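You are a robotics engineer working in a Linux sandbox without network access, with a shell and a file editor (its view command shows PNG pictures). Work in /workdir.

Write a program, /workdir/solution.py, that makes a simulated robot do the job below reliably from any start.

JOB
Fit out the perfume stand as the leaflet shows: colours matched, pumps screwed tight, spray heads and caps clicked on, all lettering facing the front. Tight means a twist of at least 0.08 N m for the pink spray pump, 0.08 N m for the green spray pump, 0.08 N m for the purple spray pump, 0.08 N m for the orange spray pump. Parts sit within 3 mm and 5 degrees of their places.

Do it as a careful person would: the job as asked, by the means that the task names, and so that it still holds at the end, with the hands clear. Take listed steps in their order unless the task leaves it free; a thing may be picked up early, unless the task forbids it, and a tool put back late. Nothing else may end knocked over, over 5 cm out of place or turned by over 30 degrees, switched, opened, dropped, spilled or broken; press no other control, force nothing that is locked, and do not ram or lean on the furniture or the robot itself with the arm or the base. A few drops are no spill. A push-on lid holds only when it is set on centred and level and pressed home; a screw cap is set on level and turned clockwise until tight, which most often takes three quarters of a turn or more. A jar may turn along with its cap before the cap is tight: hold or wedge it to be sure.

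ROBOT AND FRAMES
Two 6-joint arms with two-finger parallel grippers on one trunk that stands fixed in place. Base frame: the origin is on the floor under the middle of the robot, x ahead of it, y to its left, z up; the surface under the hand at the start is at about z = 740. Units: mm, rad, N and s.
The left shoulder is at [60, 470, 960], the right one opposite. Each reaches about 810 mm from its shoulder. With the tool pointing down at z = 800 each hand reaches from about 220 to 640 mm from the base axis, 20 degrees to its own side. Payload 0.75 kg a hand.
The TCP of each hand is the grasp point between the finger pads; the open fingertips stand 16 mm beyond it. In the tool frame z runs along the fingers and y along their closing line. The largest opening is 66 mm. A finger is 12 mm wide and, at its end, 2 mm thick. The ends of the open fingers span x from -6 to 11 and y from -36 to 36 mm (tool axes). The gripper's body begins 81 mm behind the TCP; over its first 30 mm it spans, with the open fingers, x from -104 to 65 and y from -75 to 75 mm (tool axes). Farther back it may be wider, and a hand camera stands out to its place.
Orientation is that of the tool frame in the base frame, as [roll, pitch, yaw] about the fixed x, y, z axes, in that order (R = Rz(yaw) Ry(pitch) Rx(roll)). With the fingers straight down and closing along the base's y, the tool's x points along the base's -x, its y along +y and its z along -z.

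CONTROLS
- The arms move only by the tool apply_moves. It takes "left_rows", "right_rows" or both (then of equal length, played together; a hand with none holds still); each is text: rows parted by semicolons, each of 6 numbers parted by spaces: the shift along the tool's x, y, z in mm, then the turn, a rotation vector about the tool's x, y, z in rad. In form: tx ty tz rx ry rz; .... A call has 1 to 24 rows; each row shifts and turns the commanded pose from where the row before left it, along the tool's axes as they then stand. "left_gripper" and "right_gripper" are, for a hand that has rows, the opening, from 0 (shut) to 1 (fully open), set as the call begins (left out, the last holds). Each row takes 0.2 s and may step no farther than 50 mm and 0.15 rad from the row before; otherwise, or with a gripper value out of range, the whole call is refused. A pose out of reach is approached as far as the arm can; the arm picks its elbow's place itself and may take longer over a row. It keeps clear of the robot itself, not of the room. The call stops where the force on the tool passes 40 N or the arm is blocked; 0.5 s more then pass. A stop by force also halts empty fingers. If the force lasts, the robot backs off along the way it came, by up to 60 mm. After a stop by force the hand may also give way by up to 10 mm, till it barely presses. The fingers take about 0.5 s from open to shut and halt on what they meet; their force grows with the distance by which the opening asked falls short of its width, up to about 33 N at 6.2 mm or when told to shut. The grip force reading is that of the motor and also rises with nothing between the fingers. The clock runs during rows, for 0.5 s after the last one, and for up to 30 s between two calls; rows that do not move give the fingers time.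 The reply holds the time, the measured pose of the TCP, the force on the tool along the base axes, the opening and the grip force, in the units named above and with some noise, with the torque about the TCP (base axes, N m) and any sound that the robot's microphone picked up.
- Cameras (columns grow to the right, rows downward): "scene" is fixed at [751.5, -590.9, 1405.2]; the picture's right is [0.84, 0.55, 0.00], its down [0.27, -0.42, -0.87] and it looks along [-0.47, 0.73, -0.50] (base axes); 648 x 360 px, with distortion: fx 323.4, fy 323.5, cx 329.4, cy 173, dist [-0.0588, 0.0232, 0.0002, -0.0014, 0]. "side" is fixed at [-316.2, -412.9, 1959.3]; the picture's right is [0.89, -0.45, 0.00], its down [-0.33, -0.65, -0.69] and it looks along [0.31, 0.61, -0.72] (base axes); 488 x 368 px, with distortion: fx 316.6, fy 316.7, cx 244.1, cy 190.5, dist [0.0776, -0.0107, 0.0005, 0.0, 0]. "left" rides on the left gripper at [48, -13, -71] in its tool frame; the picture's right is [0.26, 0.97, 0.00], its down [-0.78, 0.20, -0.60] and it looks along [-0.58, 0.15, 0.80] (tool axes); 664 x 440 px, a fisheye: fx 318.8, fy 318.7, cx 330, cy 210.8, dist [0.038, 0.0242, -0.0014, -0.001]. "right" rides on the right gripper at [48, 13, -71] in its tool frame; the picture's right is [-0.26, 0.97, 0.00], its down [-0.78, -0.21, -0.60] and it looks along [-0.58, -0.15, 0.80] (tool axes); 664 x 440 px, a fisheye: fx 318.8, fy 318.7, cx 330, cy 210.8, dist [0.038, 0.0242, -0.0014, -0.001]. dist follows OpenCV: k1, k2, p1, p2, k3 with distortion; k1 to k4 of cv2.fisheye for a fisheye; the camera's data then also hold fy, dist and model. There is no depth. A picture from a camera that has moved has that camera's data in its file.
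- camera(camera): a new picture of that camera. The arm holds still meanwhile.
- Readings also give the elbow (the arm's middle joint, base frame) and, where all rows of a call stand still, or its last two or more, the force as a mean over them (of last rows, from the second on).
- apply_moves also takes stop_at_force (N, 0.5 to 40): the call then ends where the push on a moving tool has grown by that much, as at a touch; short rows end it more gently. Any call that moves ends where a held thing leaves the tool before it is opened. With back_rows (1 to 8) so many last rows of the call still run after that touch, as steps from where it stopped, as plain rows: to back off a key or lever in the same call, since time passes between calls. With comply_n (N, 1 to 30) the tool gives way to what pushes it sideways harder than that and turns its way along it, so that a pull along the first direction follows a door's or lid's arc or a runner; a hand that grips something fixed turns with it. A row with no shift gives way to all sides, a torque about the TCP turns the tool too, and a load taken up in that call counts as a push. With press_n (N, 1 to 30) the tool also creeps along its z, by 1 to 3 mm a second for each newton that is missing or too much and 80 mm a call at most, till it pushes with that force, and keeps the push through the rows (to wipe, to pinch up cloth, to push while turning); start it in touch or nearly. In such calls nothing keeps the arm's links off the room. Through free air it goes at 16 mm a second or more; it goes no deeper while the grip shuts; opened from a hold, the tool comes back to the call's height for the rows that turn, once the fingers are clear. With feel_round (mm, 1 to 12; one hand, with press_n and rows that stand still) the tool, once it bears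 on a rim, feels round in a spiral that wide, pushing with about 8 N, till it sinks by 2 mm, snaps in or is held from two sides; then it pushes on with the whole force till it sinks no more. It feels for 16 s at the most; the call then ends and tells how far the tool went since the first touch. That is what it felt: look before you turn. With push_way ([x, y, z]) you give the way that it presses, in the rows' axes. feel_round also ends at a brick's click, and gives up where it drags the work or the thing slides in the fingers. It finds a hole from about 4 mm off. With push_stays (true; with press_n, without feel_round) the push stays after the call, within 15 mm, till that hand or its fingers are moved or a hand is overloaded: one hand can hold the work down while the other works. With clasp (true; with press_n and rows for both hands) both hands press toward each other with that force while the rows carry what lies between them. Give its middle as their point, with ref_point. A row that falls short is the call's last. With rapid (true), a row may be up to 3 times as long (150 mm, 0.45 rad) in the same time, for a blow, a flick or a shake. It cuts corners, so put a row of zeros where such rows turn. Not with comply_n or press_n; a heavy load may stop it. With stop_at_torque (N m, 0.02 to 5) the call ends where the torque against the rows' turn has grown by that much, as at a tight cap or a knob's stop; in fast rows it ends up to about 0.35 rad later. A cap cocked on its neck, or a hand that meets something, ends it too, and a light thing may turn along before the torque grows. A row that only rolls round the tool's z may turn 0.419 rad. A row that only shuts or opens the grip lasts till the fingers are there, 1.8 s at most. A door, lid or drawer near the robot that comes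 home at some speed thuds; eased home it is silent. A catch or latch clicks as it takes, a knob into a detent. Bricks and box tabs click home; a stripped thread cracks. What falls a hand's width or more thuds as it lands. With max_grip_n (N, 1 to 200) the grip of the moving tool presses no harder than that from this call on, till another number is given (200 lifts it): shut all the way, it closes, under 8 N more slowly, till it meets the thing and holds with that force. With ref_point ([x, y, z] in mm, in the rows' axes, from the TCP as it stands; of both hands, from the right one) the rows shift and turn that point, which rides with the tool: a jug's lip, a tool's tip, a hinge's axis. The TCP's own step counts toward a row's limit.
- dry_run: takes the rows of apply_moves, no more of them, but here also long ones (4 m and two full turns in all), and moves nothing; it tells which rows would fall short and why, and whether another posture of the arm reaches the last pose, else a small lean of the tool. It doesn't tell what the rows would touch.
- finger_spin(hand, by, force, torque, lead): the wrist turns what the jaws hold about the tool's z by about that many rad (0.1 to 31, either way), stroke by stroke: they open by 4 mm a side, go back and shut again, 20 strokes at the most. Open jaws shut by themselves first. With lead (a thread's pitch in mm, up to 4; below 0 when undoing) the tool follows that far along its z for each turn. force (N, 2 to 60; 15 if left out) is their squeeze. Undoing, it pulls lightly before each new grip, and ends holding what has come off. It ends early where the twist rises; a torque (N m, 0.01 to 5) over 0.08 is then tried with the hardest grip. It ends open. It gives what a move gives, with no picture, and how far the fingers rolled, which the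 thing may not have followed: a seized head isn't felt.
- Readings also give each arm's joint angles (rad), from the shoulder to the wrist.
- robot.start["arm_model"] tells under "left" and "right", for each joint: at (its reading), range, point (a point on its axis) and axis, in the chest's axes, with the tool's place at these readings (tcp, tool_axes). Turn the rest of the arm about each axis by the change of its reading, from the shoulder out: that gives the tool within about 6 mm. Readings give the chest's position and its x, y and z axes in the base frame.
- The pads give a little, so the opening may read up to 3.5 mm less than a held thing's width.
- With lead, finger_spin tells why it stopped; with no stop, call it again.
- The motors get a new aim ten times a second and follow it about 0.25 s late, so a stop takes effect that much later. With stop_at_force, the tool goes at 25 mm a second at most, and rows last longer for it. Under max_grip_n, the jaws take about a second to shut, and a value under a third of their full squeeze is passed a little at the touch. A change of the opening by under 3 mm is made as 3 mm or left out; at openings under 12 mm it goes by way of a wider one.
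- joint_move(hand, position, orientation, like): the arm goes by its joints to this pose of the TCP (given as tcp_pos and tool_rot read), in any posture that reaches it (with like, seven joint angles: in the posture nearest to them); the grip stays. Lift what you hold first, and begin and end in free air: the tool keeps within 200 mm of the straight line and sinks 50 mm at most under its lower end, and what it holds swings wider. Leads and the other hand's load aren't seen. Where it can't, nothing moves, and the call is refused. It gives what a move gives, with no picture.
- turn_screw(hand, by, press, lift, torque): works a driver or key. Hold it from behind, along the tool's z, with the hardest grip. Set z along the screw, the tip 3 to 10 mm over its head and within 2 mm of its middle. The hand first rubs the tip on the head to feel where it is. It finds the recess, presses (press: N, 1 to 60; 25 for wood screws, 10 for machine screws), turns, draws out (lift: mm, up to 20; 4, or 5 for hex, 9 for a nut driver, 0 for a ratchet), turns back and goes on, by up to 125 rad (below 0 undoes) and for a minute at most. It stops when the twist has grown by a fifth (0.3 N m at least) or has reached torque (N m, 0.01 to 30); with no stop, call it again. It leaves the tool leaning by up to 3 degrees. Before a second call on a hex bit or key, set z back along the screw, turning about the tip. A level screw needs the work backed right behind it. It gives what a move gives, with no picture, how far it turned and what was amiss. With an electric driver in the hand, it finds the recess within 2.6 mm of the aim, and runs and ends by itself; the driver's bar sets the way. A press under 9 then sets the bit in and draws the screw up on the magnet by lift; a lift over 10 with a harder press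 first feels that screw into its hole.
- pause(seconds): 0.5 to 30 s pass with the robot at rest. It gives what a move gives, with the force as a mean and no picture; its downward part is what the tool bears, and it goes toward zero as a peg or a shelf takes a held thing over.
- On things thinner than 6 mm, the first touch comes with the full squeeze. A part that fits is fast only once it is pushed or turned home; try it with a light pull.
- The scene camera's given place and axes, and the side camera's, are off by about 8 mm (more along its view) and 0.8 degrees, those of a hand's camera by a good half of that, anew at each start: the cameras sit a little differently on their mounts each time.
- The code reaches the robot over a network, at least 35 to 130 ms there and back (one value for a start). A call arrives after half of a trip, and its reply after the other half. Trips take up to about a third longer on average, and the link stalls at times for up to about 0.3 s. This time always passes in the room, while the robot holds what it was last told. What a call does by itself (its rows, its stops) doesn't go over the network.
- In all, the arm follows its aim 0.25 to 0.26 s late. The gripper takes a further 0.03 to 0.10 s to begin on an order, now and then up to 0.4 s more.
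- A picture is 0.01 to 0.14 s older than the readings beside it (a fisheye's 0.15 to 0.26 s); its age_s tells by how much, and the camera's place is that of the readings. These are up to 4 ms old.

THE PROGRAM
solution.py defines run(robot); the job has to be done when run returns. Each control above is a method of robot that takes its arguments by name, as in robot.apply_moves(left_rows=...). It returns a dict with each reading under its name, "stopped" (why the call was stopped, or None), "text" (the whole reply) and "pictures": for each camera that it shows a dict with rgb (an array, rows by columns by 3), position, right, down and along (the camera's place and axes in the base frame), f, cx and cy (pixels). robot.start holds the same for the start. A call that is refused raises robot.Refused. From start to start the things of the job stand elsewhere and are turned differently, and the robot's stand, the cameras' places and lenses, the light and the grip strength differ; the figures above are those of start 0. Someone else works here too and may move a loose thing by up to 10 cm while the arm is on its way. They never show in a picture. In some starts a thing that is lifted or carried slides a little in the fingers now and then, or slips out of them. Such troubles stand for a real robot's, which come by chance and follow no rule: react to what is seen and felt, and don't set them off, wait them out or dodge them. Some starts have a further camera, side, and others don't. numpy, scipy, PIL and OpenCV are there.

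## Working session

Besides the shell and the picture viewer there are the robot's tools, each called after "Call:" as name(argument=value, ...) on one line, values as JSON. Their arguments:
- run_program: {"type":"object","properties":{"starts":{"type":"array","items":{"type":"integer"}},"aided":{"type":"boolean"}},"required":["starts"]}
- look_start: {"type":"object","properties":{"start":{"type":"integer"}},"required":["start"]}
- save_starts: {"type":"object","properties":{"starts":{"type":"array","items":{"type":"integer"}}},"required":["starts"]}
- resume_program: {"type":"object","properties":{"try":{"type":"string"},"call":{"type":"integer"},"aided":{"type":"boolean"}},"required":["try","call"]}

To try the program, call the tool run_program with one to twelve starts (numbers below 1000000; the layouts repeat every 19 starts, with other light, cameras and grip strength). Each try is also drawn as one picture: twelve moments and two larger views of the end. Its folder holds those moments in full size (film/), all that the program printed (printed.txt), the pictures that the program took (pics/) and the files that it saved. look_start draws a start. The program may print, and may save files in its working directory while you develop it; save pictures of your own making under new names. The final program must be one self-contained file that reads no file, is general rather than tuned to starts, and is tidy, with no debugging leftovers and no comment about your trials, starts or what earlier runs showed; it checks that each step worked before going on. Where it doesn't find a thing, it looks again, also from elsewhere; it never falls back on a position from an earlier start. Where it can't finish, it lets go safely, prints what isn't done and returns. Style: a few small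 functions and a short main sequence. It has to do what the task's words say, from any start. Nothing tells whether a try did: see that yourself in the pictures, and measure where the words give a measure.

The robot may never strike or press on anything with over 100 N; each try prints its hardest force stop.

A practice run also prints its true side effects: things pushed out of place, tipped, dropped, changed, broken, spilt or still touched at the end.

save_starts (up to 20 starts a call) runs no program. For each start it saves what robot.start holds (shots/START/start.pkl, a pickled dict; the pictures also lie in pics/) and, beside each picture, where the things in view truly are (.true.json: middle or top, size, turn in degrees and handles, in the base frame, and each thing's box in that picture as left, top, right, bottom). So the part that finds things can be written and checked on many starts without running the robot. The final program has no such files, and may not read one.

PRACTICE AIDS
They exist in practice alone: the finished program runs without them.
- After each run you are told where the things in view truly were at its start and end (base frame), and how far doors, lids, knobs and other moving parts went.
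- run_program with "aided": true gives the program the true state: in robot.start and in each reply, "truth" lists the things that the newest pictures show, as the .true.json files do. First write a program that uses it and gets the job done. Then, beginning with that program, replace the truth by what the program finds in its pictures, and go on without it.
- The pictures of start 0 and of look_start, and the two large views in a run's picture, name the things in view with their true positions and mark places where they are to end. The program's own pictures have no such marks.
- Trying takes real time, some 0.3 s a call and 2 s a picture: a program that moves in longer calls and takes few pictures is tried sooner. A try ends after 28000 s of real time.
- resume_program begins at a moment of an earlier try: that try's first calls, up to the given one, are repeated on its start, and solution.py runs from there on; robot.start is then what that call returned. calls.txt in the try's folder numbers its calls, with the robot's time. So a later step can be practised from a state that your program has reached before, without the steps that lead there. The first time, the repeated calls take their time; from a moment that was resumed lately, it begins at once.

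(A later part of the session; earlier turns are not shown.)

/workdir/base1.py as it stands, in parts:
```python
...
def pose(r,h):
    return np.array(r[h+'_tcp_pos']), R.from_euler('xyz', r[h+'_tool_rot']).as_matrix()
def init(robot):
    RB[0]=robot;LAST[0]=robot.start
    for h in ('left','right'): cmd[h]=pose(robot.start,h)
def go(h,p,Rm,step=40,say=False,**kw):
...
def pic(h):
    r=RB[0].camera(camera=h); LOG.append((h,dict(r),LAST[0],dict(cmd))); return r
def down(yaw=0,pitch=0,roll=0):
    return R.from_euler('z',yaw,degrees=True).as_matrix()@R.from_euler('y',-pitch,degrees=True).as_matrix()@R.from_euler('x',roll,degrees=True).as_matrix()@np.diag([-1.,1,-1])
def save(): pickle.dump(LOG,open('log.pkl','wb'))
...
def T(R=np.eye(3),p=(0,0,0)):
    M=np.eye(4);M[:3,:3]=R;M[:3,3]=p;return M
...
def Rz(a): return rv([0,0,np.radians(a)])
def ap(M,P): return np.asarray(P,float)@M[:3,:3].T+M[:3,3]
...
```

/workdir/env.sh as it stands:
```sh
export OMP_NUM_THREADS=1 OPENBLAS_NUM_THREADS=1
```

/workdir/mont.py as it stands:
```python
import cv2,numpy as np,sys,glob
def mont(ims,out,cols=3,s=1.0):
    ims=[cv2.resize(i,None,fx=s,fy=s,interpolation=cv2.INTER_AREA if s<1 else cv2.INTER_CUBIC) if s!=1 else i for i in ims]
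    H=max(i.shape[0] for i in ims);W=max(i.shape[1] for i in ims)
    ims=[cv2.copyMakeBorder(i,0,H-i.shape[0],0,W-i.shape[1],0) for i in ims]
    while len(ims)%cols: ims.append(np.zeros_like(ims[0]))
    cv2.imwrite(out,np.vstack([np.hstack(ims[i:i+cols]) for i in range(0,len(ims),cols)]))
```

Call:
run_program(starts=[4])

```text
start 4: the program ran to its end; ended at 47 s after 60 calls; force stops 0; side effects: none; picture: runs/006_start4/film.png
truly, at the start (base frame, mm): tester stand middle [320.0, -74.0, 755.0], turned -90.0 degrees; pink perfume bottle middle [411.0, 70.0, 775.0], turned -166.0 degrees; green perfume bottle middle [344.0, 259.0, 783.0], turned 49.0 degrees; purple perfume bottle middle [397.0, 147.0, 783.0], turned -95.0 degrees; orange perfume bottle middle [298.0, 179.0, 783.0], turned -176.0 degrees; name plate middle [216.0, 220.0, 760.0], turned -98.0 degrees; pink spray pump middle [375.0, -290.0, 791.0], turned -93.0 degrees; pink spray head middle [231.0, -373.0, 755.0], turned -93.0 degrees; pink perfume cap middle [298.0, -331.0, 767.0], turned -93.0 degrees; green spray pump middle [371.0, -380.0, 791.0], turned -93.0 degrees; green spray head middle [237.0, -238.0, 755.0], turned -93.0 degrees; green perfume cap middle [300.0, -286.0, 767.0], turned -93.0 degrees; purple spray pump middle [377.0, -245.0, 791.0], turned -93.0 degrees; purple spray head middle [233.0, -328.0, 755.0], turned -93.0 degrees; purple perfume cap middle [296.0, -376.0, 767.0], turned -93.0 degrees; orange spray pump middle [373.0, -335.0, 791.0], turned -93.0 degrees
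truly, at the end (base frame, mm): tester stand middle [320.0, -74.0, 755.0], turned -90.0 degrees; pink perfume bottle middle [411.0, 70.0, 775.0], turned -166.0 degrees; green perfume bottle middle [344.0, 259.0, 783.0], turned 49.0 degrees; purple perfume bottle middle [397.0, 147.0, 783.0], turned -95.0 degrees; orange perfume bottle middle [298.0, 179.0, 783.0], turned -176.0 degrees; name plate middle [216.0, 220.0, 760.0], turned -98.0 degrees; pink spray pump middle [375.0, -290.0, 791.0], turned -93.0 degrees; pink spray head middle [231.0, -373.0, 755.0], turned -93.0 degrees; pink perfume cap middle [298.0, -331.0, 767.0], turned -93.0 degrees; green spray pump middle [371.0, -380.0, 791.0], turned -93.0 degrees; green spray head middle [237.0, -238.0, 755.0], turned -93.0 degrees; green perfume cap middle [300.0, -286.0, 767.0], turned -93.0 degrees; purple spray pump middle [377.0, -245.0, 791.0], turned -93.0 degrees; purple spray head middle [233.0, -328.0, 755.0], turned -93.0 degrees; purple perfume cap middle [296.0, -376.0, 767.0], turned -93.0 degrees; orange spray pump middle [373.0, -335.0, 791.0], turned -93.0 degrees
every row is in reach
right hand would fall short: row 2 (row 2: joint 2 at its end (1 is at the shoulder); short by 271.0 mm and 0.0 rad; no clear posture reaches the last pose from here)
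```

```bash
cd /workdir; . env.sh; python3 - <<'E'
from geo import *
import glob
np.set_printoptions(precision=1)
J=pickle.load(open(sorted(glob.glob('runs/*/j.pkl'))[-1],'rb'))
for a in J:
    print('%4s'%a[0],((a[2]-J[0][1])*1000).round().astype(int),((a[1]-a[2])*1000).round().astype(int),a[4][:3,3]-a[6][:3,3],a[3])
E
```

```text
hold [-5 -9 -1 -6  5 -5] [ 5  9  1  6 -5  5] [ 2.5 -2.3  5. ] [3.0, 2.0, 4.8]
hold [-5 -9  1 -6  5 -5] [ 5  9 -1  6 -5  5] [ 2.4 -2.4  4.8] [2.6, 2.1, 4.0]
hold [-5 -9  1 -6  5 -5] [ 5  9 -1  6 -5  5] [ 2.3 -2.5  4.5] [2.3, 1.9, 4.6]
tiny [-5 -8  1 -6  5 -5] [ 5  8 -1  6 -5  5] [ 1.9 -2.6  3.6] [-3.1, -3.5, 1.9]
tiny [-5 -4  1 -6  5 -4] [ 5  4 -1  6 -5  4] [ 1.7 -2.6  2. ] [-4.7, -4.9, 2.2]
tiny [-5 -4  1 -6  5 -4] [ 5  4 -1  6 -5  4] [ 1.7 -2.6  1.9] [-5.3, -4.4, 2.0]
tiny [-3 -4  1 -6  5 -4] [ 3  4 -1  6 -5  4] [ 1.7 -2.5  1.9] [-4.4, -4.8, 1.7]
tiny [-3 -4  1 -6  3 -4] [ 3  4 -1  6 -3  5] [ 1.7 -2.5  1.8] [-4.3, -4.4, 2.4]
tiny [-3 -4  1 -6  3 -4] [ 3  4 -1  6 -3  5] [ 1.7 -2.5  1.7] [-4.5, -5.4, 1.9]
  +0 [-3 -2  1 -6  3 -4] [ 5  2 -1  6 -3  5] [ 2.1 -2.8  1.5] [-5.9, -6.3, 0.9]
  +0 [-1 -2 -1 -6  3 -2] [ 5  2  1  6 -3  3] [ 2.3 -3.   1.4] [-7.3, -7.2, 0.7]
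  +0 [ 4 -2 -1 -6  3  3] [ 2  2  1  6 -3 -2] [ 1.6 -1.9  1.5] [-6.5, -7.0, 0.7]
  +0 [ 4 -2 -1 -6  3  3] [ 4  2  1  6 -3 -2] [ 1.9 -2.2  1.4] [-5.4, -6.0, 1.8]
  +0 [ 6 -2 -1 -6  3  5] [ 4  2  1  6 -3 -4] [ 2.  -2.7  1.3] [-7.8, -7.3, 0.8]
  +0 [ 7 -2 -1 -8  3  5] [ 5  2  1  8 -3 -4] [ 2.5 -2.1  1.2] [1.2, -0.9, 2.1]
  -0 [ 9 -2 -1 -8 -1  5] [ 1  2  1  8  1 -4] [ 2.  -0.9  1.1] [4.9, 5.2, 3.1]
  -0 [ 7 -2 -1 -8 -1  2] [ 1  2  1  8  1 -1] [ 1.6 -1.3  0.9] [-4.6, -3.3, 0.6]
  -0 [ 6 -1 -1 -8 -1  0] [0 1 1 8 1 1] [ 1.6 -1.   0.7] [-3.6, -3.5, 1.8]
  -0 [ 4 -1 -1 -8 -1 -2] [0 1 1 8 1 3] [ 1.4 -1.   0.6] [-3.6, -2.0, 0.5]
  -0 [ 2 -1 -1 -8 -1  0] [0 1 1 8 1 1] [ 1.3 -0.8  0.5] [-4.9, -4.3, 1.4]
  -0 [ 1 -1 -1 -8 -1  0] [-1  1  1  8  1  1] [ 1.5 -0.7  0.8] [-4.6, -2.8, 1.6]
  +4 [-1 -1 -1 -8 -1  0] [1 1 1 8 5 1] [ 2.3 -0.5  0.7] [1.4, 1.3, 2.7]
  +4 [ -1  -1  -1 -11   8   2] [ 1  1  1 11  0 -1] [ 2.  -1.3  0.3] [-5.9, -5.9, -0.3]
  +4 [ -1  -1  -1 -11  10   2] [ 1  1  1 11  2 -1] [ 2.3 -1.1  0.3] [-4.3, -3.5, 0.7]
  +4 [ -1  -1  -1 -11  10   2] [ 1  1  1 11  6 -1] [ 2.8 -0.5  0.2] [0.7, 0.8, 0.9]
  +4 [ -1   1  -4 -11  27   2] [ 1 -1  4 11 -7 -1] [ 1.3 -1.9  0.5] [-12.5, -11.2, -1.0]
  +4 [ -1   1  -4 -11  27   2] [ 1 -1  4 11 -3 -1] [ 2.  -1.3  0.4] [-2.5, -2.8, 0.7]
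  -4 [  1   1  -4 -11  27   2] [-1 -1  4 11 -7 -1] [ 1.3 -1.7  0.5] [-6.1, -5.4, 0.1]
  -4 [  1   1  -4 -10  20   2] [-1 -1  4 10 -4 -1] [ 1.5 -1.   0.3] [1.1, 1.6, 3.2]
  -4 [  1   3  -4 -10  20   2] [-1 -3  4 10 -8 -1] [ 1.  -1.6  0.2] [-5.3, -4.2, 2.2]
  -4 [ 1  3 -4 -8 17  2] [-1 -3  4  8 -9 -1] [ 0.7 -1.6  0.1] [-4.2, -3.9, 1.8]
  -4 [-1  3 -4 -8 15  2] [  1  -3   4   8 -11  -1] [ 0.7 -2.1 -0.1] [-5.2, -4.2, 1.6]
  -4 [-1  3 -4 -8 15  2] [  1  -3   4   8 -15  -1] [ 0.2 -2.6 -0.1] [-10.7, -9.4, 0.3]
  +2 [-1  3 -6 -8 13  2] [  1  -3  10   8 -13  -1] [ 1.3 -1.6  1. ] [-0.9, -1.1, 3.2]
  +2 [-1  3 -3 -8  6  2] [ 1 -3 11  8 -6 -1] [ 2.5 -0.3  1.3] [4.6, 5.1, 3.7]
  +2 [ -1   3   1 -11   3   3] [ 1 -3 11 11 -3 -2] [ 3.5 -0.2  1.1] [2.4, 1.8, 2.1]
  +2 [  1   3  10 -11   3   3] [-1 -3  6 11 -3 -2] [ 2.5 -0.8  0.2] [5.0, 3.6, 2.6]
  +2 [  1   3  11 -11   1   3] [-1 -3  9 11 -1 -2] [ 3.3 -0.1  0.9] [4.3, 4.1, 3.9]
  +2 [  1   3  13 -11   8   3] [-1 -3 11 11 -8 -2] [ 2.4 -0.9  1.2] [-2.1, -2.2, 2.0]
  +2 [  1   3  15 -11   5   3] [-1 -3 13 11 -5 -2] [3.5 0.3 1.7] [5.9, 3.9, 2.6]
  +2 [  1   5  24 -11   1   3] [-1 -5  8 11 -1 -2] [ 2.8 -0.6  0.2] [3.3, 3.5, 2.1]
  -2 [  1   5  24 -11   5   3] [-1 -5  4 11 -5 -2] [ 1.5 -1.9 -1. ] [-4.4, -4.8, -0.4]
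  -2 [  1   5  20 -11  10   3] [ -1  -5   4  11 -10  -2] [ 0.2 -2.5 -1.2] [-5.8, -5.2, 1.0]
  -2 [ -1   5  20 -10  10   3] [  1  -5   0  10 -10  -2] [-0.7 -3.3 -2.2] [-9.6, -9.1, -0.2]
  -2 [ -1   5  20 -10  10   3] [  1  -5  -4  10 -10  -2] [-1.3 -3.9 -3.2] [-8.9, -6.7, 0.2]
  -2 [ -1   5  10 -10  10   3] [  1  -5   2  10 -10  -2] [ 0.1 -2.7 -1.6] [-5.5, -5.6, 0.1]
  -2 [ -1   5   6 -10  10   3] [  1  -5   2  10 -10  -2] [ 0.  -2.7 -1.8] [-10.4, -11.1, -1.7]
  -2 [  1   5   4 -10   8   3] [-1 -5  0 10 -8 -2] [-0.4 -3.1 -2.8] [-4.3, -4.3, 0.5]
  -2 [  1   5   4 -10   8   3] [-1 -5 -4 10 -8 -2] [-1.  -3.6 -3.6] [-10.4, -9.7, -0.1]
  +5 [  1   5   3 -10   8  19] [-1 -5 -3 10 -8  2] [-0.7 -3.3 -3.3] [-5.0, -4.9, 0.0]
  +5 [  1   5   3 -10   3  43] [-1 -5 -3 10 -3 -2] [ 0.1 -2.6 -3. ] [-1.9, -2.4, 0.1]
  +5 [  1   5   3 -10   3  56] [-1 -5 -3 10 -3  5] [ 0.1 -2.3 -3. ] [-6.1, -6.7, 0.2]
  +5 [ 1  5  1 -8  3 77] [-1 -5 -1  8 -3  4] [ 0.1 -2.1 -2.9] [-6.7, -6.2, 0.1]
  +5 [  1   5  -3 -10   8 106] [-1 -5  3 10 -8 -5] [ 0.3 -2.5 -2.2] [-11.4, -10.9, -1.2]
  +5 [  1   6  -3  -8   8 118] [-1 -6  3  8 -8  3] [ 0.2 -2.2 -2.1] [-6.0, -4.8, 0.4]
```

```bash
cd /workdir; . env.sh
cat > truth.py <<'E'
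import json,glob,numpy as np
def truth(s):
    th={}
    for f in glob.glob(f'/workdir/shots/{s%19}/pics/*.true.json'):
        for t in json.load(open(f))['things']: th[t['name']]=t
    return th
E
python3 - <<'E'
from truth import *
from geo import *
Ls=np.array([60,470]);Rs=np.array([60,-470])
d=lambda p,s:int(np.linalg.norm(np.array(p)[:2]-s))
for s in range(19):
    t=truth(s);S=T(Rz(t['tester stand']['yaw']),t['tester stand']['centre'])
    o='%2d '%s
    for k,c in enumerate(['pink','green','purple','orange']):
        p=ap(S,[(k-1.5)*57,11,0]);o+='| pk L%d R%d pumpL%d bot%d '%(d(p,Ls),d(p,Rs),d(t[c+' spray pump']['centre'],Ls),d(t[c+' perfume bottle']['centre'],Ls))
    p=ap(S,[0,-29,0]);print(o,'slot',d(p,Ls),d(p,Rs))
E
cat base1.py > solution.py; cat >> solution.py <<'E'
def run(robot):
    init(robot)
    st=[t for t in robot.start['truth'] if 'stand' in t['name']][0]
    S=T(Rz(st['yaw']),np.array(st['centre'])+[0,0,15])
    go('left',[300,330,1020],down())
    h='right';p=ap(S,[28.5,11,0])+[0,0,0]
    go(h,p+[0,0,100],down(0),right_gripper=0);go(h,p+[0,0,30],down(0),say=True);pic(h);r=go(h,p+[0,0,0],down(0),say=True);pic(h)
    for i in range(1,14):
        r=go(h,p+[8*i,0,0],down(0),say=True,stop_at_force=25);
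        if r['stopped']: break
        if i%3==0: print([(t['centre'],t['yaw']) for t in pic(h)['truth'] if 'stand' in t['name']])
    pic(h)
    p,Rm=pose(r,h);cmd[h]=p,Rm;go(h,p+[-4,0,0],Rm);go(h,p+[-4,0,120],Rm);pic(h);save()
E
```

```text
 0 | pk L581 R595 pumpL744 bot488 | pk L527 R628 pumpL819 bot312 | pk L473 R665 pumpL708 bot442 | pk L421 R704 pumpL781 bot347  slot 515 677
 1 | pk L465 R793 pumpL675 bot501 | pk L483 R738 pumpL751 bot355 | pk L506 R682 pumpL638 bot408 | pk L534 R627 pumpL712 bot326  slot 457 702
 2 | pk L653 R607 pumpL813 bot601 | pk L614 R652 pumpL887 bot324 | pk L578 R699 pumpL777 bot540 | pk L546 R748 pumpL850 bot461  slot 627 699
 3 | pk L507 R616 pumpL781 bot459 | pk L538 R560 pumpL863 bot287 | pk L572 R503 pumpL740 bot436 | pk L610 R447 pumpL822 bot413  slot 523 528
 4 | pk L532 R552 pumpL822 bot532 | pk L582 R503 pumpL905 bot353 | pk L633 R456 pumpL782 bot466 | pk L685 R412 pumpL863 bot375  slot 591 458
 5 | pk L471 R680 pumpL721 bot441 | pk L511 R629 pumpL804 bot254 | pk L553 R578 pumpL681 bot434 | pk L598 R528 pumpL762 bot357  slot 506 586
 6 | pk L532 R581 pumpL842 bot516 | pk L582 R535 pumpL920 bot324 | pk L633 R492 pumpL802 bot567 | pk L685 R451 pumpL881 bot415  slot 591 488
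 7 | pk L488 R698 pumpL779 bot473 | pk L534 R653 pumpL856 bot451 | pk L581 R611 pumpL743 bot543 | pk L630 R571 pumpL817 bot390  slot 536 606
 8 | pk L466 R728 pumpL744 bot552 | pk L515 R689 pumpL819 bot351 | pk L565 R652 pumpL708 bot515 | pk L616 R619 pumpL781 bot399  slot 522 640
 9 | pk L548 R750 pumpL768 bot602 | pk L578 R700 pumpL862 bot382 | pk L612 R651 pumpL754 bot597 | pk L649 R603 pumpL825 bot415  slot 563 655
10 | pk L493 R659 pumpL735 bot368 | pk L495 R606 pumpL816 bot241 | pk L503 R553 pumpL652 bot444 | pk L517 R502 pumpL775 bot249  slot 458 596
11 | pk L611 R621 pumpL738 bot588 | pk L562 R657 pumpL813 bot320 | pk L514 R697 pumpL682 bot482 | pk L469 R738 pumpL775 bot364  slot 561 706
12 | pk L574 R633 pumpL870 bot642 | pk L609 R581 pumpL949 bot427 | pk L647 R530 pumpL832 bot472 | pk L688 R481 pumpL910 bot397  slot 598 538
13 | pk L469 R743 pumpL743 bot532 | pk L505 R693 pumpL818 bot337 | pk L545 R644 pumpL707 bot490 | pk L587 R597 pumpL781 bot225  slot 497 649
14 | pk L554 R671 pumpL854 bot624 | pk L602 R633 pumpL930 bot401 | pk L652 R598 pumpL817 bot635 | pk L703 R567 pumpL892 bot439  slot 608 584
15 | pk L545 R843 pumpL735 bot518 | pk L560 R789 pumpL805 bot376 | pk L580 R737 pumpL701 bot583 | pk L605 R684 pumpL769 bot424  slot 532 749
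16 | pk L502 R610 pumpL780 bot436 | pk L531 R553 pumpL863 bot298 | pk L564 R496 pumpL740 bot378 | pk L601 R439 pumpL822 bot360  slot 515 524
17 | pk L416 R696 pumpL691 bot446 | pk L452 R641 pumpL772 bot254 | pk L492 R586 pumpL652 bot467 | pk L535 R531 pumpL731 bot289  slot 444 604
18 | pk L692 R500 pumpL835 bot565 | pk L648 R479 pumpL917 bot469 | pk L606 R464 pumpL795 bot487 | pk L567 R455 pumpL876 bot359  slot 600 509
```

Call:
run_program(starts=[4], aided=true)

```text
start 4: the program ran to its end; ended at 20 s after 27 calls; force stops 0; side effects: none; picture: runs/007_start4/film.png
truly, at the start (base frame, mm): tester stand middle [320.0, -74.0, 755.0], turned -90.0 degrees; pink perfume bottle middle [411.0, 70.0, 775.0], turned -166.0 degrees; green perfume bottle middle [344.0, 259.0, 783.0], turned 49.0 degrees; purple perfume bottle middle [397.0, 147.0, 783.0], turned -95.0 degrees; orange perfume bottle middle [298.0, 179.0, 783.0], turned -176.0 degrees; name plate middle [216.0, 220.0, 760.0], turned -98.0 degrees; pink spray pump middle [375.0, -290.0, 791.0], turned -93.0 degrees; pink spray head middle [231.0, -373.0, 755.0], turned -93.0 degrees; pink perfume cap middle [298.0, -331.0, 767.0], turned -93.0 degrees; green spray pump middle [371.0, -380.0, 791.0], turned -93.0 degrees; green spray head middle [237.0, -238.0, 755.0], turned -93.0 degrees; green perfume cap middle [300.0, -286.0, 767.0], turned -93.0 degrees; purple spray pump middle [377.0, -245.0, 791.0], turned -93.0 degrees; purple spray head middle [233.0, -328.0, 755.0], turned -93.0 degrees; purple perfume cap middle [296.0, -376.0, 767.0], turned -93.0 degrees; orange spray pump middle [373.0, -335.0, 791.0], turned -93.0 degrees
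truly, at the end (base frame, mm): tester stand middle [389.0, -73.0, 755.0], turned -66.0 degrees; pink perfume bottle middle [411.0, 70.0, 775.0], turned -166.0 degrees; green perfume bottle middle [344.0, 259.0, 783.0], turned 49.0 degrees; purple perfume bottle middle [397.0, 147.0, 783.0], turned -95.0 degrees; orange perfume bottle middle [298.0, 179.0, 783.0], turned -176.0 degrees; name plate middle [216.0, 220.0, 760.0], turned -98.0 degrees; pink spray pump middle [375.0, -290.0, 791.0], turned -93.0 degrees; pink spray head middle [231.0, -373.0, 755.0], turned -93.0 degrees; pink perfume cap middle [298.0, -331.0, 767.0], turned -93.0 degrees; green spray pump middle [371.0, -380.0, 791.0], turned -93.0 degrees; green spray head middle [237.0, -238.0, 755.0], turned -93.0 degrees; green perfume cap middle [300.0, -286.0, 767.0], turned -93.0 degrees; purple spray pump middle [377.0, -245.0, 791.0], turned -93.0 degrees; purple spray head middle [233.0, -328.0, 755.0], turned -93.0 degrees; purple perfume cap middle [296.0, -376.0, 767.0], turned -93.0 degrees; orange spray pump middle [373.0, -335.0, 791.0], turned -93.0 degrees
right 5.7 [ 331.  -102.5  800. ] err [ 3.1 -1.7  5. ] [-0.09 -0.4   0.03] [1.8, 2.8, 3.7] 0.0 None
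right 6.5 [ 331.  -102.5  770. ] err [ 3.3 -1.2  3.1] [-0.21 -0.29 -0.03] [-0.3, 1.2, 4.0] 0.0 None
right 7.4 [ 339.  -102.5  770. ] err [ 0.9 -3.6 -0.5] [-0.49 -0.06 -0.03] [-10.1, -11.4, 2.8] 0.0 None
right 8.3 [ 347.  -102.5  770. ] err [-7.  -3.4 -0.6] [-1.12  0.57  0.21] [-18.7, -17.6, 8.9] 0.0 None
right 9.2 [ 355.  -102.5  770. ] err [-10.5  -1.1   0. ] [-1.01  0.8   0.79] [-17.8, -13.3, 4.4] 0.0 None
[([323.0, -73.0, 755.0], -88.0)]
right 10.1 [ 363.  -102.5  770. ] err [-12.4   1.2   0.1] [-0.79  0.91  1.07] [-21.1, -15.7, 9.3] 0.0 None
right 11.0 [ 371.  -102.5  770. ] err [-13.1   3.1   0.8] [-0.5   0.91  1.18] [-21.4, -12.9, 10.9] 0.0 None
right 11.8 [ 379.  -102.5  770. ] err [-14.6   4.1   1.2] [-0.5   0.91  1.41] [-18.1, -10.8, 3.4] 0.0 None
[([341.0, -71.0, 755.0], -82.0)]
right 12.9 [ 387.  -102.5  770. ] err [-13.5   5.3   1.4] [-0.21  0.69  1.18] [-22.6, -12.3, 12.4] 0.0 None
right 13.8 [ 395.  -102.5  770. ] err [-15.3   5.9   1.9] [-0.33  0.68  1.3 ] [-23.8, -12.6, 11.7] 0.0 None
right 14.7 [ 403.  -102.5  770. ] err [-15.4   6.9   2.2] [-0.21  0.68  1.41] [-24.8, -12.4, 11.1] 0.0 None
[([361.0, -71.0, 755.0], -75.0)]
right 15.6 [ 411.  -102.5  770. ] err [-14.4   7.7   2.8] [-0.1   0.74  1.35] [-22.0, -9.6, 10.6] 0.0 None
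right 16.5 [ 419.  -102.5  770. ] err [-15.4   8.6   3.3] [-0.04  0.74  1.35] [-24.1, -11.9, 9.1] 0.0 None
right 17.4 [ 427.  -102.5  770. ] err [-15.5  10.2   3.4] [-0.04  0.74  1.35] [-25.0, -11.7, 10.6] 0.0 None
[([382.0, -72.0, 755.0], -68.0)]
right 18.4 [ 435.  -102.5  770. ] err [-15.7  11.3   3.5] [0.2  0.58 1.29] [-25.0, -10.5, 10.1] 0.0 None
```

```bash
cd /workdir; ls; cat env.sh; wc -l *.py; cat geo.py kin.py
```

```text
base0.py
base1.py
dims.py
env.sh
err.py
geo.py
kin.py
lay.py
mont.py
pics
runs
sfit.pkl
sfit.py
shots
solution.py
start0
truth.py
v
export OMP_NUM_THREADS=1 OPENBLAS_NUM_THREADS=1
   26 base0.py
   60 base1.py
   17 dims.py
   38 err.py
   30 geo.py
   19 kin.py
    9 lay.py
    7 mont.py
   83 sfit.py
   73 solution.py
    6 truth.py
  368 total
import numpy as np, cv2, pickle
from scipy.spatial.transform import Rotation as Rot
from scipy.optimize import least_squares
from scipy.ndimage import map_coordinates
from mont import mont
np.set_printoptions(precision=2, suppress=True, linewidth=200)
def T(R=np.eye(3),p=(0,0,0)):
    M=np.eye(4);M[:3,:3]=R;M[:3,3]=p;return M
def rv(v): return cv2.Rodrigues(np.asarray(v,float))[0]
def logR(R): return Rot.from_matrix(R[:3,:3]).as_rotvec()
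def Rz(a): return rv([0,0,np.radians(a)])
def ap(M,P): return np.asarray(P,float)@M[:3,:3].T+M[:3,3]
inv=np.linalg.inv
def camT(p):
    return T(Rot.from_matrix(np.column_stack([p['right'],p['down'],p['along']])).as_matrix(),p['position'])
def toolT(r,h): return T(Rot.from_euler('xyz',r[h+'_tool_rot']).as_matrix(),r[h+'_tcp_pos'])
K=(318.8,318.7,330.,210.8);D=(0.038,0.0242,-0.0014,-0.001)
def proj(P):
    P=np.asarray(P,float);r=np.hypot(P[...,0],P[...,1])+1e-9;t=np.arctan2(r,P[...,2]);t2=t*t
    d=t*(1+t2*(D[0]+t2*(D[1]+t2*(D[2]+t2*D[3]))))/r
    return np.stack([K[0]*P[...,0]*d+K[2],K[1]*P[...,1]*d+K[3]],-1)
def ray(uv):
    uv=np.asarray(uv,float);x=(uv[...,0]-K[2])/K[0];y=(uv[...,1]-K[3])/K[1];d=np.hypot(x,y)+1e-9;t=d.copy()
    for _ in range(8):
        t2=t*t;t=d/(1+t2*(D[0]+t2*(D[1]+t2*(D[2]+t2*D[3]))))
    return np.stack([x/d*np.sin(t),y/d*np.sin(t),np.cos(t)],-1)
def rect(img,M,xr,yr,s=4,z=0):
    X,Y=np.meshgrid(np.arange(xr[0],xr[1],1/s),np.arange(yr[1],yr[0],-1/s))
    uv=proj(ap(M,np.stack([X,Y,X*0+z],-1))).astype(np.float32)
    return cv2.remap(img,uv[...,0],uv[...,1],cv2.INTER_CUBIC)
from geo import *
class Kin:
    def __init__(s,start,h):
        m=start['arm_model'][h];k=[0,1,3,4,5,6];s.q0=np.array(m['at'])[k];s.ax=np.array(m['axis'])[k];s.ax/=np.linalg.norm(s.ax,axis=1)[:,None]
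        s.pt=np.array(m['point'])[k]+[0,0,960];s.T0=T(Rot.from_matrix(np.array(m['tool_axes']).T).as_matrix(),np.array(m['tcp'])+[0,0,960])
    def fk(s,q,full=False):
        M=np.eye(4);A=[];P=[]
        for i in range(6):
            A.append(M[:3,:3]@s.ax[i]);P.append(ap(M,s.pt[i]))
            R=rv(s.ax[i]*(q[i]-s.q0[i]));M=M@T(R,s.pt[i]-R@s.pt[i])
        M=M@s.T0
        return (M,np.array(A),np.array(P)) if full else M
    def jac(s,q):
        M,A,P=s.fk(q,True);return np.vstack([np.cross(A,M[:3,3]-P).T,A.T])
    def ik(s,Tt,q):
        q=np.array(q,float)
        for _ in range(3):
            M=s.fk(q);q=q+np.linalg.solve(s.jac(q),np.r_[Tt[:3,3]-M[:3,3],logR(Tt@inv(M))])
        return q
```

```bash
cd /workdir; cat base1.py; echo ------; cat sfit.py; echo -----; cat truth.py; cat mont.py; cat lay.py
```

```text
import numpy as np, pickle, time
from scipy.spatial.transform import Rotation as R
np.set_printoptions(precision=2, suppress=True, linewidth=200)
LOG=[];LAST=[0];cmd={};RB=[0]
def pose(r,h):
    return np.array(r[h+'_tcp_pos']), R.from_euler('xyz', r[h+'_tool_rot']).as_matrix()
def init(robot):
    RB[0]=robot;LAST[0]=robot.start
    for h in ('left','right'): cmd[h]=pose(robot.start,h)
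def go(h,p,Rm,step=40,say=False,**kw):
    p0,R0=cmd[h]; rv=R.from_matrix(R0.T@Rm).as_rotvec(); d=np.array(p)-p0
    n=int(max(1,np.ceil(np.linalg.norm(d)/step),np.ceil(np.linalg.norm(rv)/.14)))
    rows=[];Rc=R0
    for i in range(n):
        rows.append(' '.join('%.5f'%v for v in [*(Rc.T@d/n),*(rv/n)])); Rc=Rc@R.from_rotvec(rv/n).as_matrix()
    for i in range(0,n,24):
        r=RB[0].apply_moves(**{h+'_rows':';'.join(rows[i:i+24])},**kw)
    cmd[h]=(np.array(p,float),Rm);LAST[0]=dict(r)
    pm,Rr=pose(r,h)
    if say or r['stopped']: print(h,r['time'],np.array(p),'err',pm-p,np.degrees(R.from_matrix(Rr@Rm.T).as_rotvec()),r[h+'_contact_force'],r[h+'_opening'],r['stopped'])
    return r
def pic(h):
    r=RB[0].camera(camera=h); LOG.append((h,dict(r),LAST[0],dict(cmd))); return r
def down(yaw=0,pitch=0,roll=0):
    return R.from_euler('z',yaw,degrees=True).as_matrix()@R.from_euler('y',-pitch,degrees=True).as_matrix()@R.from_euler('x',roll,degrees=True).as_matrix()@np.diag([-1.,1,-1])
def save(): pickle.dump(LOG,open('log.pkl','wb'))
import numpy as np, cv2, pickle
from scipy.spatial.transform import Rotation as Rot
from scipy.optimize import least_squares
from scipy.ndimage import map_coordinates
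np.set_printoptions(precision=2, suppress=True, linewidth=200)
def T(R=np.eye(3),p=(0,0,0)):
    M=np.eye(4);M[:3,:3]=R;M[:3,3]=p;return M
def rv(v): return cv2.Rodrigues(np.asarray(v,float))[0]
def logR(R): return Rot.from_matrix(R[:3,:3]).as_rotvec()
def Rz(a): return rv([0,0,np.radians(a)])
def ap(M,P): return np.asarray(P,float)@M[:3,:3].T+M[:3,3]
inv=np.linalg.inv
def camT(p):
    return T(Rot.from_matrix(np.column_stack([p['right'],p['down'],p['along']])).as_matrix(),p['position'])
def toolT(r,h): return T(Rot.from_euler('xyz',r[h+'_tool_rot']).as_matrix(),r[h+'_tcp_pos'])
K=(318.8,318.7,330.,210.8);D=(0.038,0.0242,-0.0014,-0.001)
class Kin:
    def __init__(s,start,h):
        m=start['arm_model'][h];k=[0,1,3,4,5,6];s.q0=np.array(m['at'])[k];s.ax=np.array(m['axis'])[k];s.ax/=np.linalg.norm(s.ax,axis=1)[:,None]
        s.pt=np.array(m['point'])[k]+[0,0,960];s.T0=T(Rot.from_matrix(np.array(m['tool_axes']).T).as_matrix(),np.array(m['tcp'])+[0,0,960])
    def fk(s,q,full=False):
        M=np.eye(4);A=[];P=[]
        for i in range(6):
            A.append(M[:3,:3]@s.ax[i]);P.append(ap(M,s.pt[i]))
            R=rv(s.ax[i]*(q[i]-s.q0[i]));M=M@T(R,s.pt[i]-R@s.pt[i])
        M=M@s.T0
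        return (M,np.array(A),np.array(P)) if full else M
    def jac(s,q):
        M,A,P=s.fk(q,True);return np.vstack([np.cross(A,M[:3,3]-P).T,A.T])
    def ik(s,Tt,q):
        q=np.array(q,float)
        for _ in range(3):
            M=s.fk(q);q=q+np.linalg.solve(s.jac(q),np.r_[Tt[:3,3]-M[:3,3],logR(Tt@inv(M))])
        return q
------
from geo import *
def seg(a,b,step=3,trim=2):
    a=np.array(a,float);b=np.array(b,float);L=np.linalg.norm(b-a);t=(b-a)/L
    s=np.linspace(trim,L-trim,max(2,int((L-2*trim)/step)+1))
    return a+s[:,None]*t,np.tile(t,(len(s),1))
def rectedges(cx,cy,hx,hy,z,step=3,trim=2.5,n=None):
    c=[(cx-hx,cy-hy,z),(cx+hx,cy-hy,z),(cx+hx,cy+hy,z),(cx-hx,cy+hy,z)]
    P=[];Tn=[]
    for i in range(4):
        a=np.array(c[i]);b=np.array(c[(i+1)%4]);k=n[i%2]
        if k==0: continue
        s=(np.arange(k)+1.0)/(k+1)
        P.append(a+s[:,None]*(b-a));Tn.append(np.tile((b-a)/np.linalg.norm(b-a),(k,1)))
    return np.vstack(P),np.vstack(Tn)
G0=np.array([57.,11.05,16.5,-1.1,-29,1.6,60.4,-.6])
def model(g=G0):
    E=[rectedges(0,0,120,42.5,0,n=(50,18))]
    for k in range(4): E.append(rectedges((k-1.5)*g[0],g[1],g[2],g[2],g[3],n=(9,9)))
    E.append(rectedges(0,g[4],g[6],g[5],g[7],n=(30,1)))
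    kind=np.concatenate([np.full(len(e[0]),min(i,1)) for i,e in enumerate(E)])
    return np.vstack([e[0] for e in E]),np.vstack([e[1] for e in E]),kind
def search(img,mask,M,P,Tn,kind,reach):
    uv=proj(ap(M,P));t=proj(ap(M,P+.2*Tn))-uv;t/=np.linalg.norm(t,axis=1)[:,None]
    n=np.column_stack([-t[:,1],t[:,0]])  # outward
    o=np.arange(-reach-1,reach+1.01,.5)
    prof=0
    for s in (-1.5,0,1.5):
        q=(uv[:,None]+o[None,:,None]*n[:,None]+s*t[:,None]).astype(np.float32)
        prof=prof+cv2.remap(img,q[...,0],q[...,1],cv2.INTER_LINEAR)/3
    ok=cv2.remap(mask,q[...,0],q[...,1],cv2.INTER_NEAREST).min(1)>0
    g=prof[:,4:]-prof[:,:-4];m=(prof[:,4:]+prof[:,:-4]).mean(2)/2+15;o=o[2:-2]
    gi=g.mean(2);gc=np.linalg.norm(g-gi[...,None],axis=2)
    s=np.where(kind[:,None]==1,np.maximum(gi,0),np.hypot(gi*.7,gc*2))/m
    k=np.argmax((s*np.exp(-.5*(o/reach/.8)**2))[:,1:-1]*((s[:,1:-1]>=s[:,2:])&(s[:,1:-1]>=s[:,:-2])),1)+1;i=np.arange(len(k))
    a,b,c=s[i,k-1],s[i,k],s[i,k+1];d=o[k]+.25*np.clip((a-c)/(a-2*b+c-1e-9),-1,1)
    w=np.clip((b-.04)/.12,0,1)*ok
    return uv+d[:,None]*n,n,w
def step(M,x): return M@T(rv(x[3:6]),x[:3])
def fit(img,mask,M,g=G0,reaches=(10,8,6,4,3,2,2)):
    P,Tn,kind=model(g)
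    for r in reaches:
        q,n,w=search(img,mask,M,P,Tn,kind,r)
        f=lambda x:np.r_[((proj(ap(step(M,x),P))-q)*n).sum(1)*w,x[3:]*(20 if r>4 else 1),x[:3]*.05]
        s=least_squares(f,np.zeros(6),loss='cauchy',f_scale=r/5,x_scale=[1,1,1,.01,.01,.01],max_nfev=8);M=step(M,s.x)
    e=s.fun[:-6][w>.5]/w[w>.5]
    return M,(q,n,w),(np.abs(e)<.7).sum(),np.median(np.abs(e))
def coarse(img,mask,M):
    R=rect(img,M,(-170,170),(-90,90),.5);V=rect(mask,M,(-170,170),(-90,90),.5)>0
    I=np.log(R.mean(2).clip(1)+10);hp=(I-cv2.GaussianBlur(I*V,(0,0),8)/(cv2.GaussianBlur(V*1.,(0,0),8)+1e-3)).clip(-.5,.5)*V
    sat=((R[...,0]-R[...,2])/(R.max(2)+5)).clip(0.15,.35)-.25;sat=sat*V
    best=(-1e9,)
    for a in range(-9,10,3):
        X,Y=np.meshgrid(np.arange(-134,135,2.),np.arange(60,-61,-2.));c,s=np.cos(np.radians(a)),np.sin(np.radians(a));x=c*X+s*Y;y=-s*X+c*Y
        ins=(abs(x)<120)&(abs(y)<42.5);dk=((abs((x+114)%57-28.5)<16.5)&(abs(y-11.5)<16.5)&(abs(x)<110))|((abs(x)<60)&(abs(y+29)<2.5))
        t1=np.where(dk,-1,ins*dk.sum()/(ins&~dk).sum());t2=np.where(ins,-1,2.*((abs(x)<130)&(abs(y)<52)))
        sc=cv2.matchTemplate(hp.astype('f4'),t1.astype('f4'),cv2.TM_CCORR)+2*cv2.matchTemplate(sat.astype('f4'),t2.astype('f4'),cv2.TM_CCORR)
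        j,i=np.unravel_index(sc.argmax(),sc.shape)
        if sc.max()>best[0]: best=(sc.max(),a,-170+134+2*i,90-60-2*j)
    return M@T(Rz(best[1]),[best[2],best[3],0])
def fmask(ims):
    m=np.percentile(np.array([i.max(2) for i in ims]),70,axis=0)<85
    m=cv2.morphologyEx(m.astype('u1'),cv2.MORPH_OPEN,np.ones((3,3)))
    v=1-cv2.dilate(m,np.ones((9,9)));v[:2]=0;v[-2:]=0;v[:,:2]=0;v[:,-2:]=0
    return v
def draw(rgb,M,P,col=(0,0,255),s=1):
    o=cv2.resize(rgb[...,::-1],None,fx=s,fy=s,interpolation=cv2.INTER_CUBIC)
    for u in proj(ap(M,P)): cv2.circle(o,tuple(np.round((u+.5)*s-.5).astype(int)),1,col,-1)
    return o
if __name__=='__main__':
    import sys
    out={}
    for run,S in (('004_start3',T(Rz(-113),[323,-9,770])),('004_start4',T(Rz(-90),[320,-74,770]))):
        L=pickle.load(open(f'runs/{run}/log.pkl','rb'));o=[]
        for h in ('left','right'):
            LL=[l for l in L if l[0]==h];mask=fmask([l[1]['pictures'][h]['rgb'] for l in LL]);res=[]
            for l in LL:
                p=l[1]['pictures'][h];img=cv2.GaussianBlur(p['rgb'].astype('f4'),(0,0),.7)
                M,obs,ni,me=fit(img,mask,coarse(img,mask,inv(camT(p))@S))
                res.append(dict(M=M,obs=obs,ni=ni,me=me,C=camT(p),tool=toolT(l[2],h),q=l[2][h+'_joint angles'],cmd=l[3][h],S=S,r=l[2]))
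                o.append(draw(p['rgb'],M,model()[0]))
            out[run,h]=res;print(run,h,[(int(r['ni']),round(float(r['me']),2)) for r in res])
        mont(o[::6],f'v/{run}.png',4,.7)
    pickle.dump(out,open('sfit.pkl','wb'))
-----
import json,glob,numpy as np
def truth(s):
    th={}
    for f in glob.glob(f'/workdir/shots/{s%19}/pics/*.true.json'):
        for t in json.load(open(f))['things']: th[t['name']]=t
    return th
import cv2,numpy as np,sys,glob
def mont(ims,out,cols=3,s=1.0):
    ims=[cv2.resize(i,None,fx=s,fy=s,interpolation=cv2.INTER_AREA if s<1 else cv2.INTER_CUBIC) if s!=1 else i for i in ims]
    H=max(i.shape[0] for i in ims);W=max(i.shape[1] for i in ims)
    ims=[cv2.copyMakeBorder(i,0,H-i.shape[0],0,W-i.shape[1],0) for i in ims]
    while len(ims)%cols: ims.append(np.zeros_like(ims[0]))
    cv2.imwrite(out,np.vstack([np.hstack(ims[i:i+cols]) for i in range(0,len(ims),cols)]))
import json,glob,pickle
for s in range(19):
    th={}
    for f in glob.glob(f'shots/{s}/pics/*.true.json'):
        for t in json.load(open(f))['things']: th[t['name']]=t
    d=pickle.load(open(f'shots/{s}/start.pkl','rb'))
    print('---',s,list(d['pictures']),d['left_tcp_pos'],d['right_tcp_pos'],d['chest position'],{k:v['rgb'].shape[:2] for k,v in d['pictures'].items()})
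    for n in sorted(th,key=lambda n:n.split()[-1]):
        t=th[n]; print('  ',n,t['centre'],t['size'],t['yaw'],t['tilt'],t['foot_top_z'],{k:v for k,v in t.items() if k not in('name','centre','size','yaw','tilt','foot_top_z','box')} or '')
```

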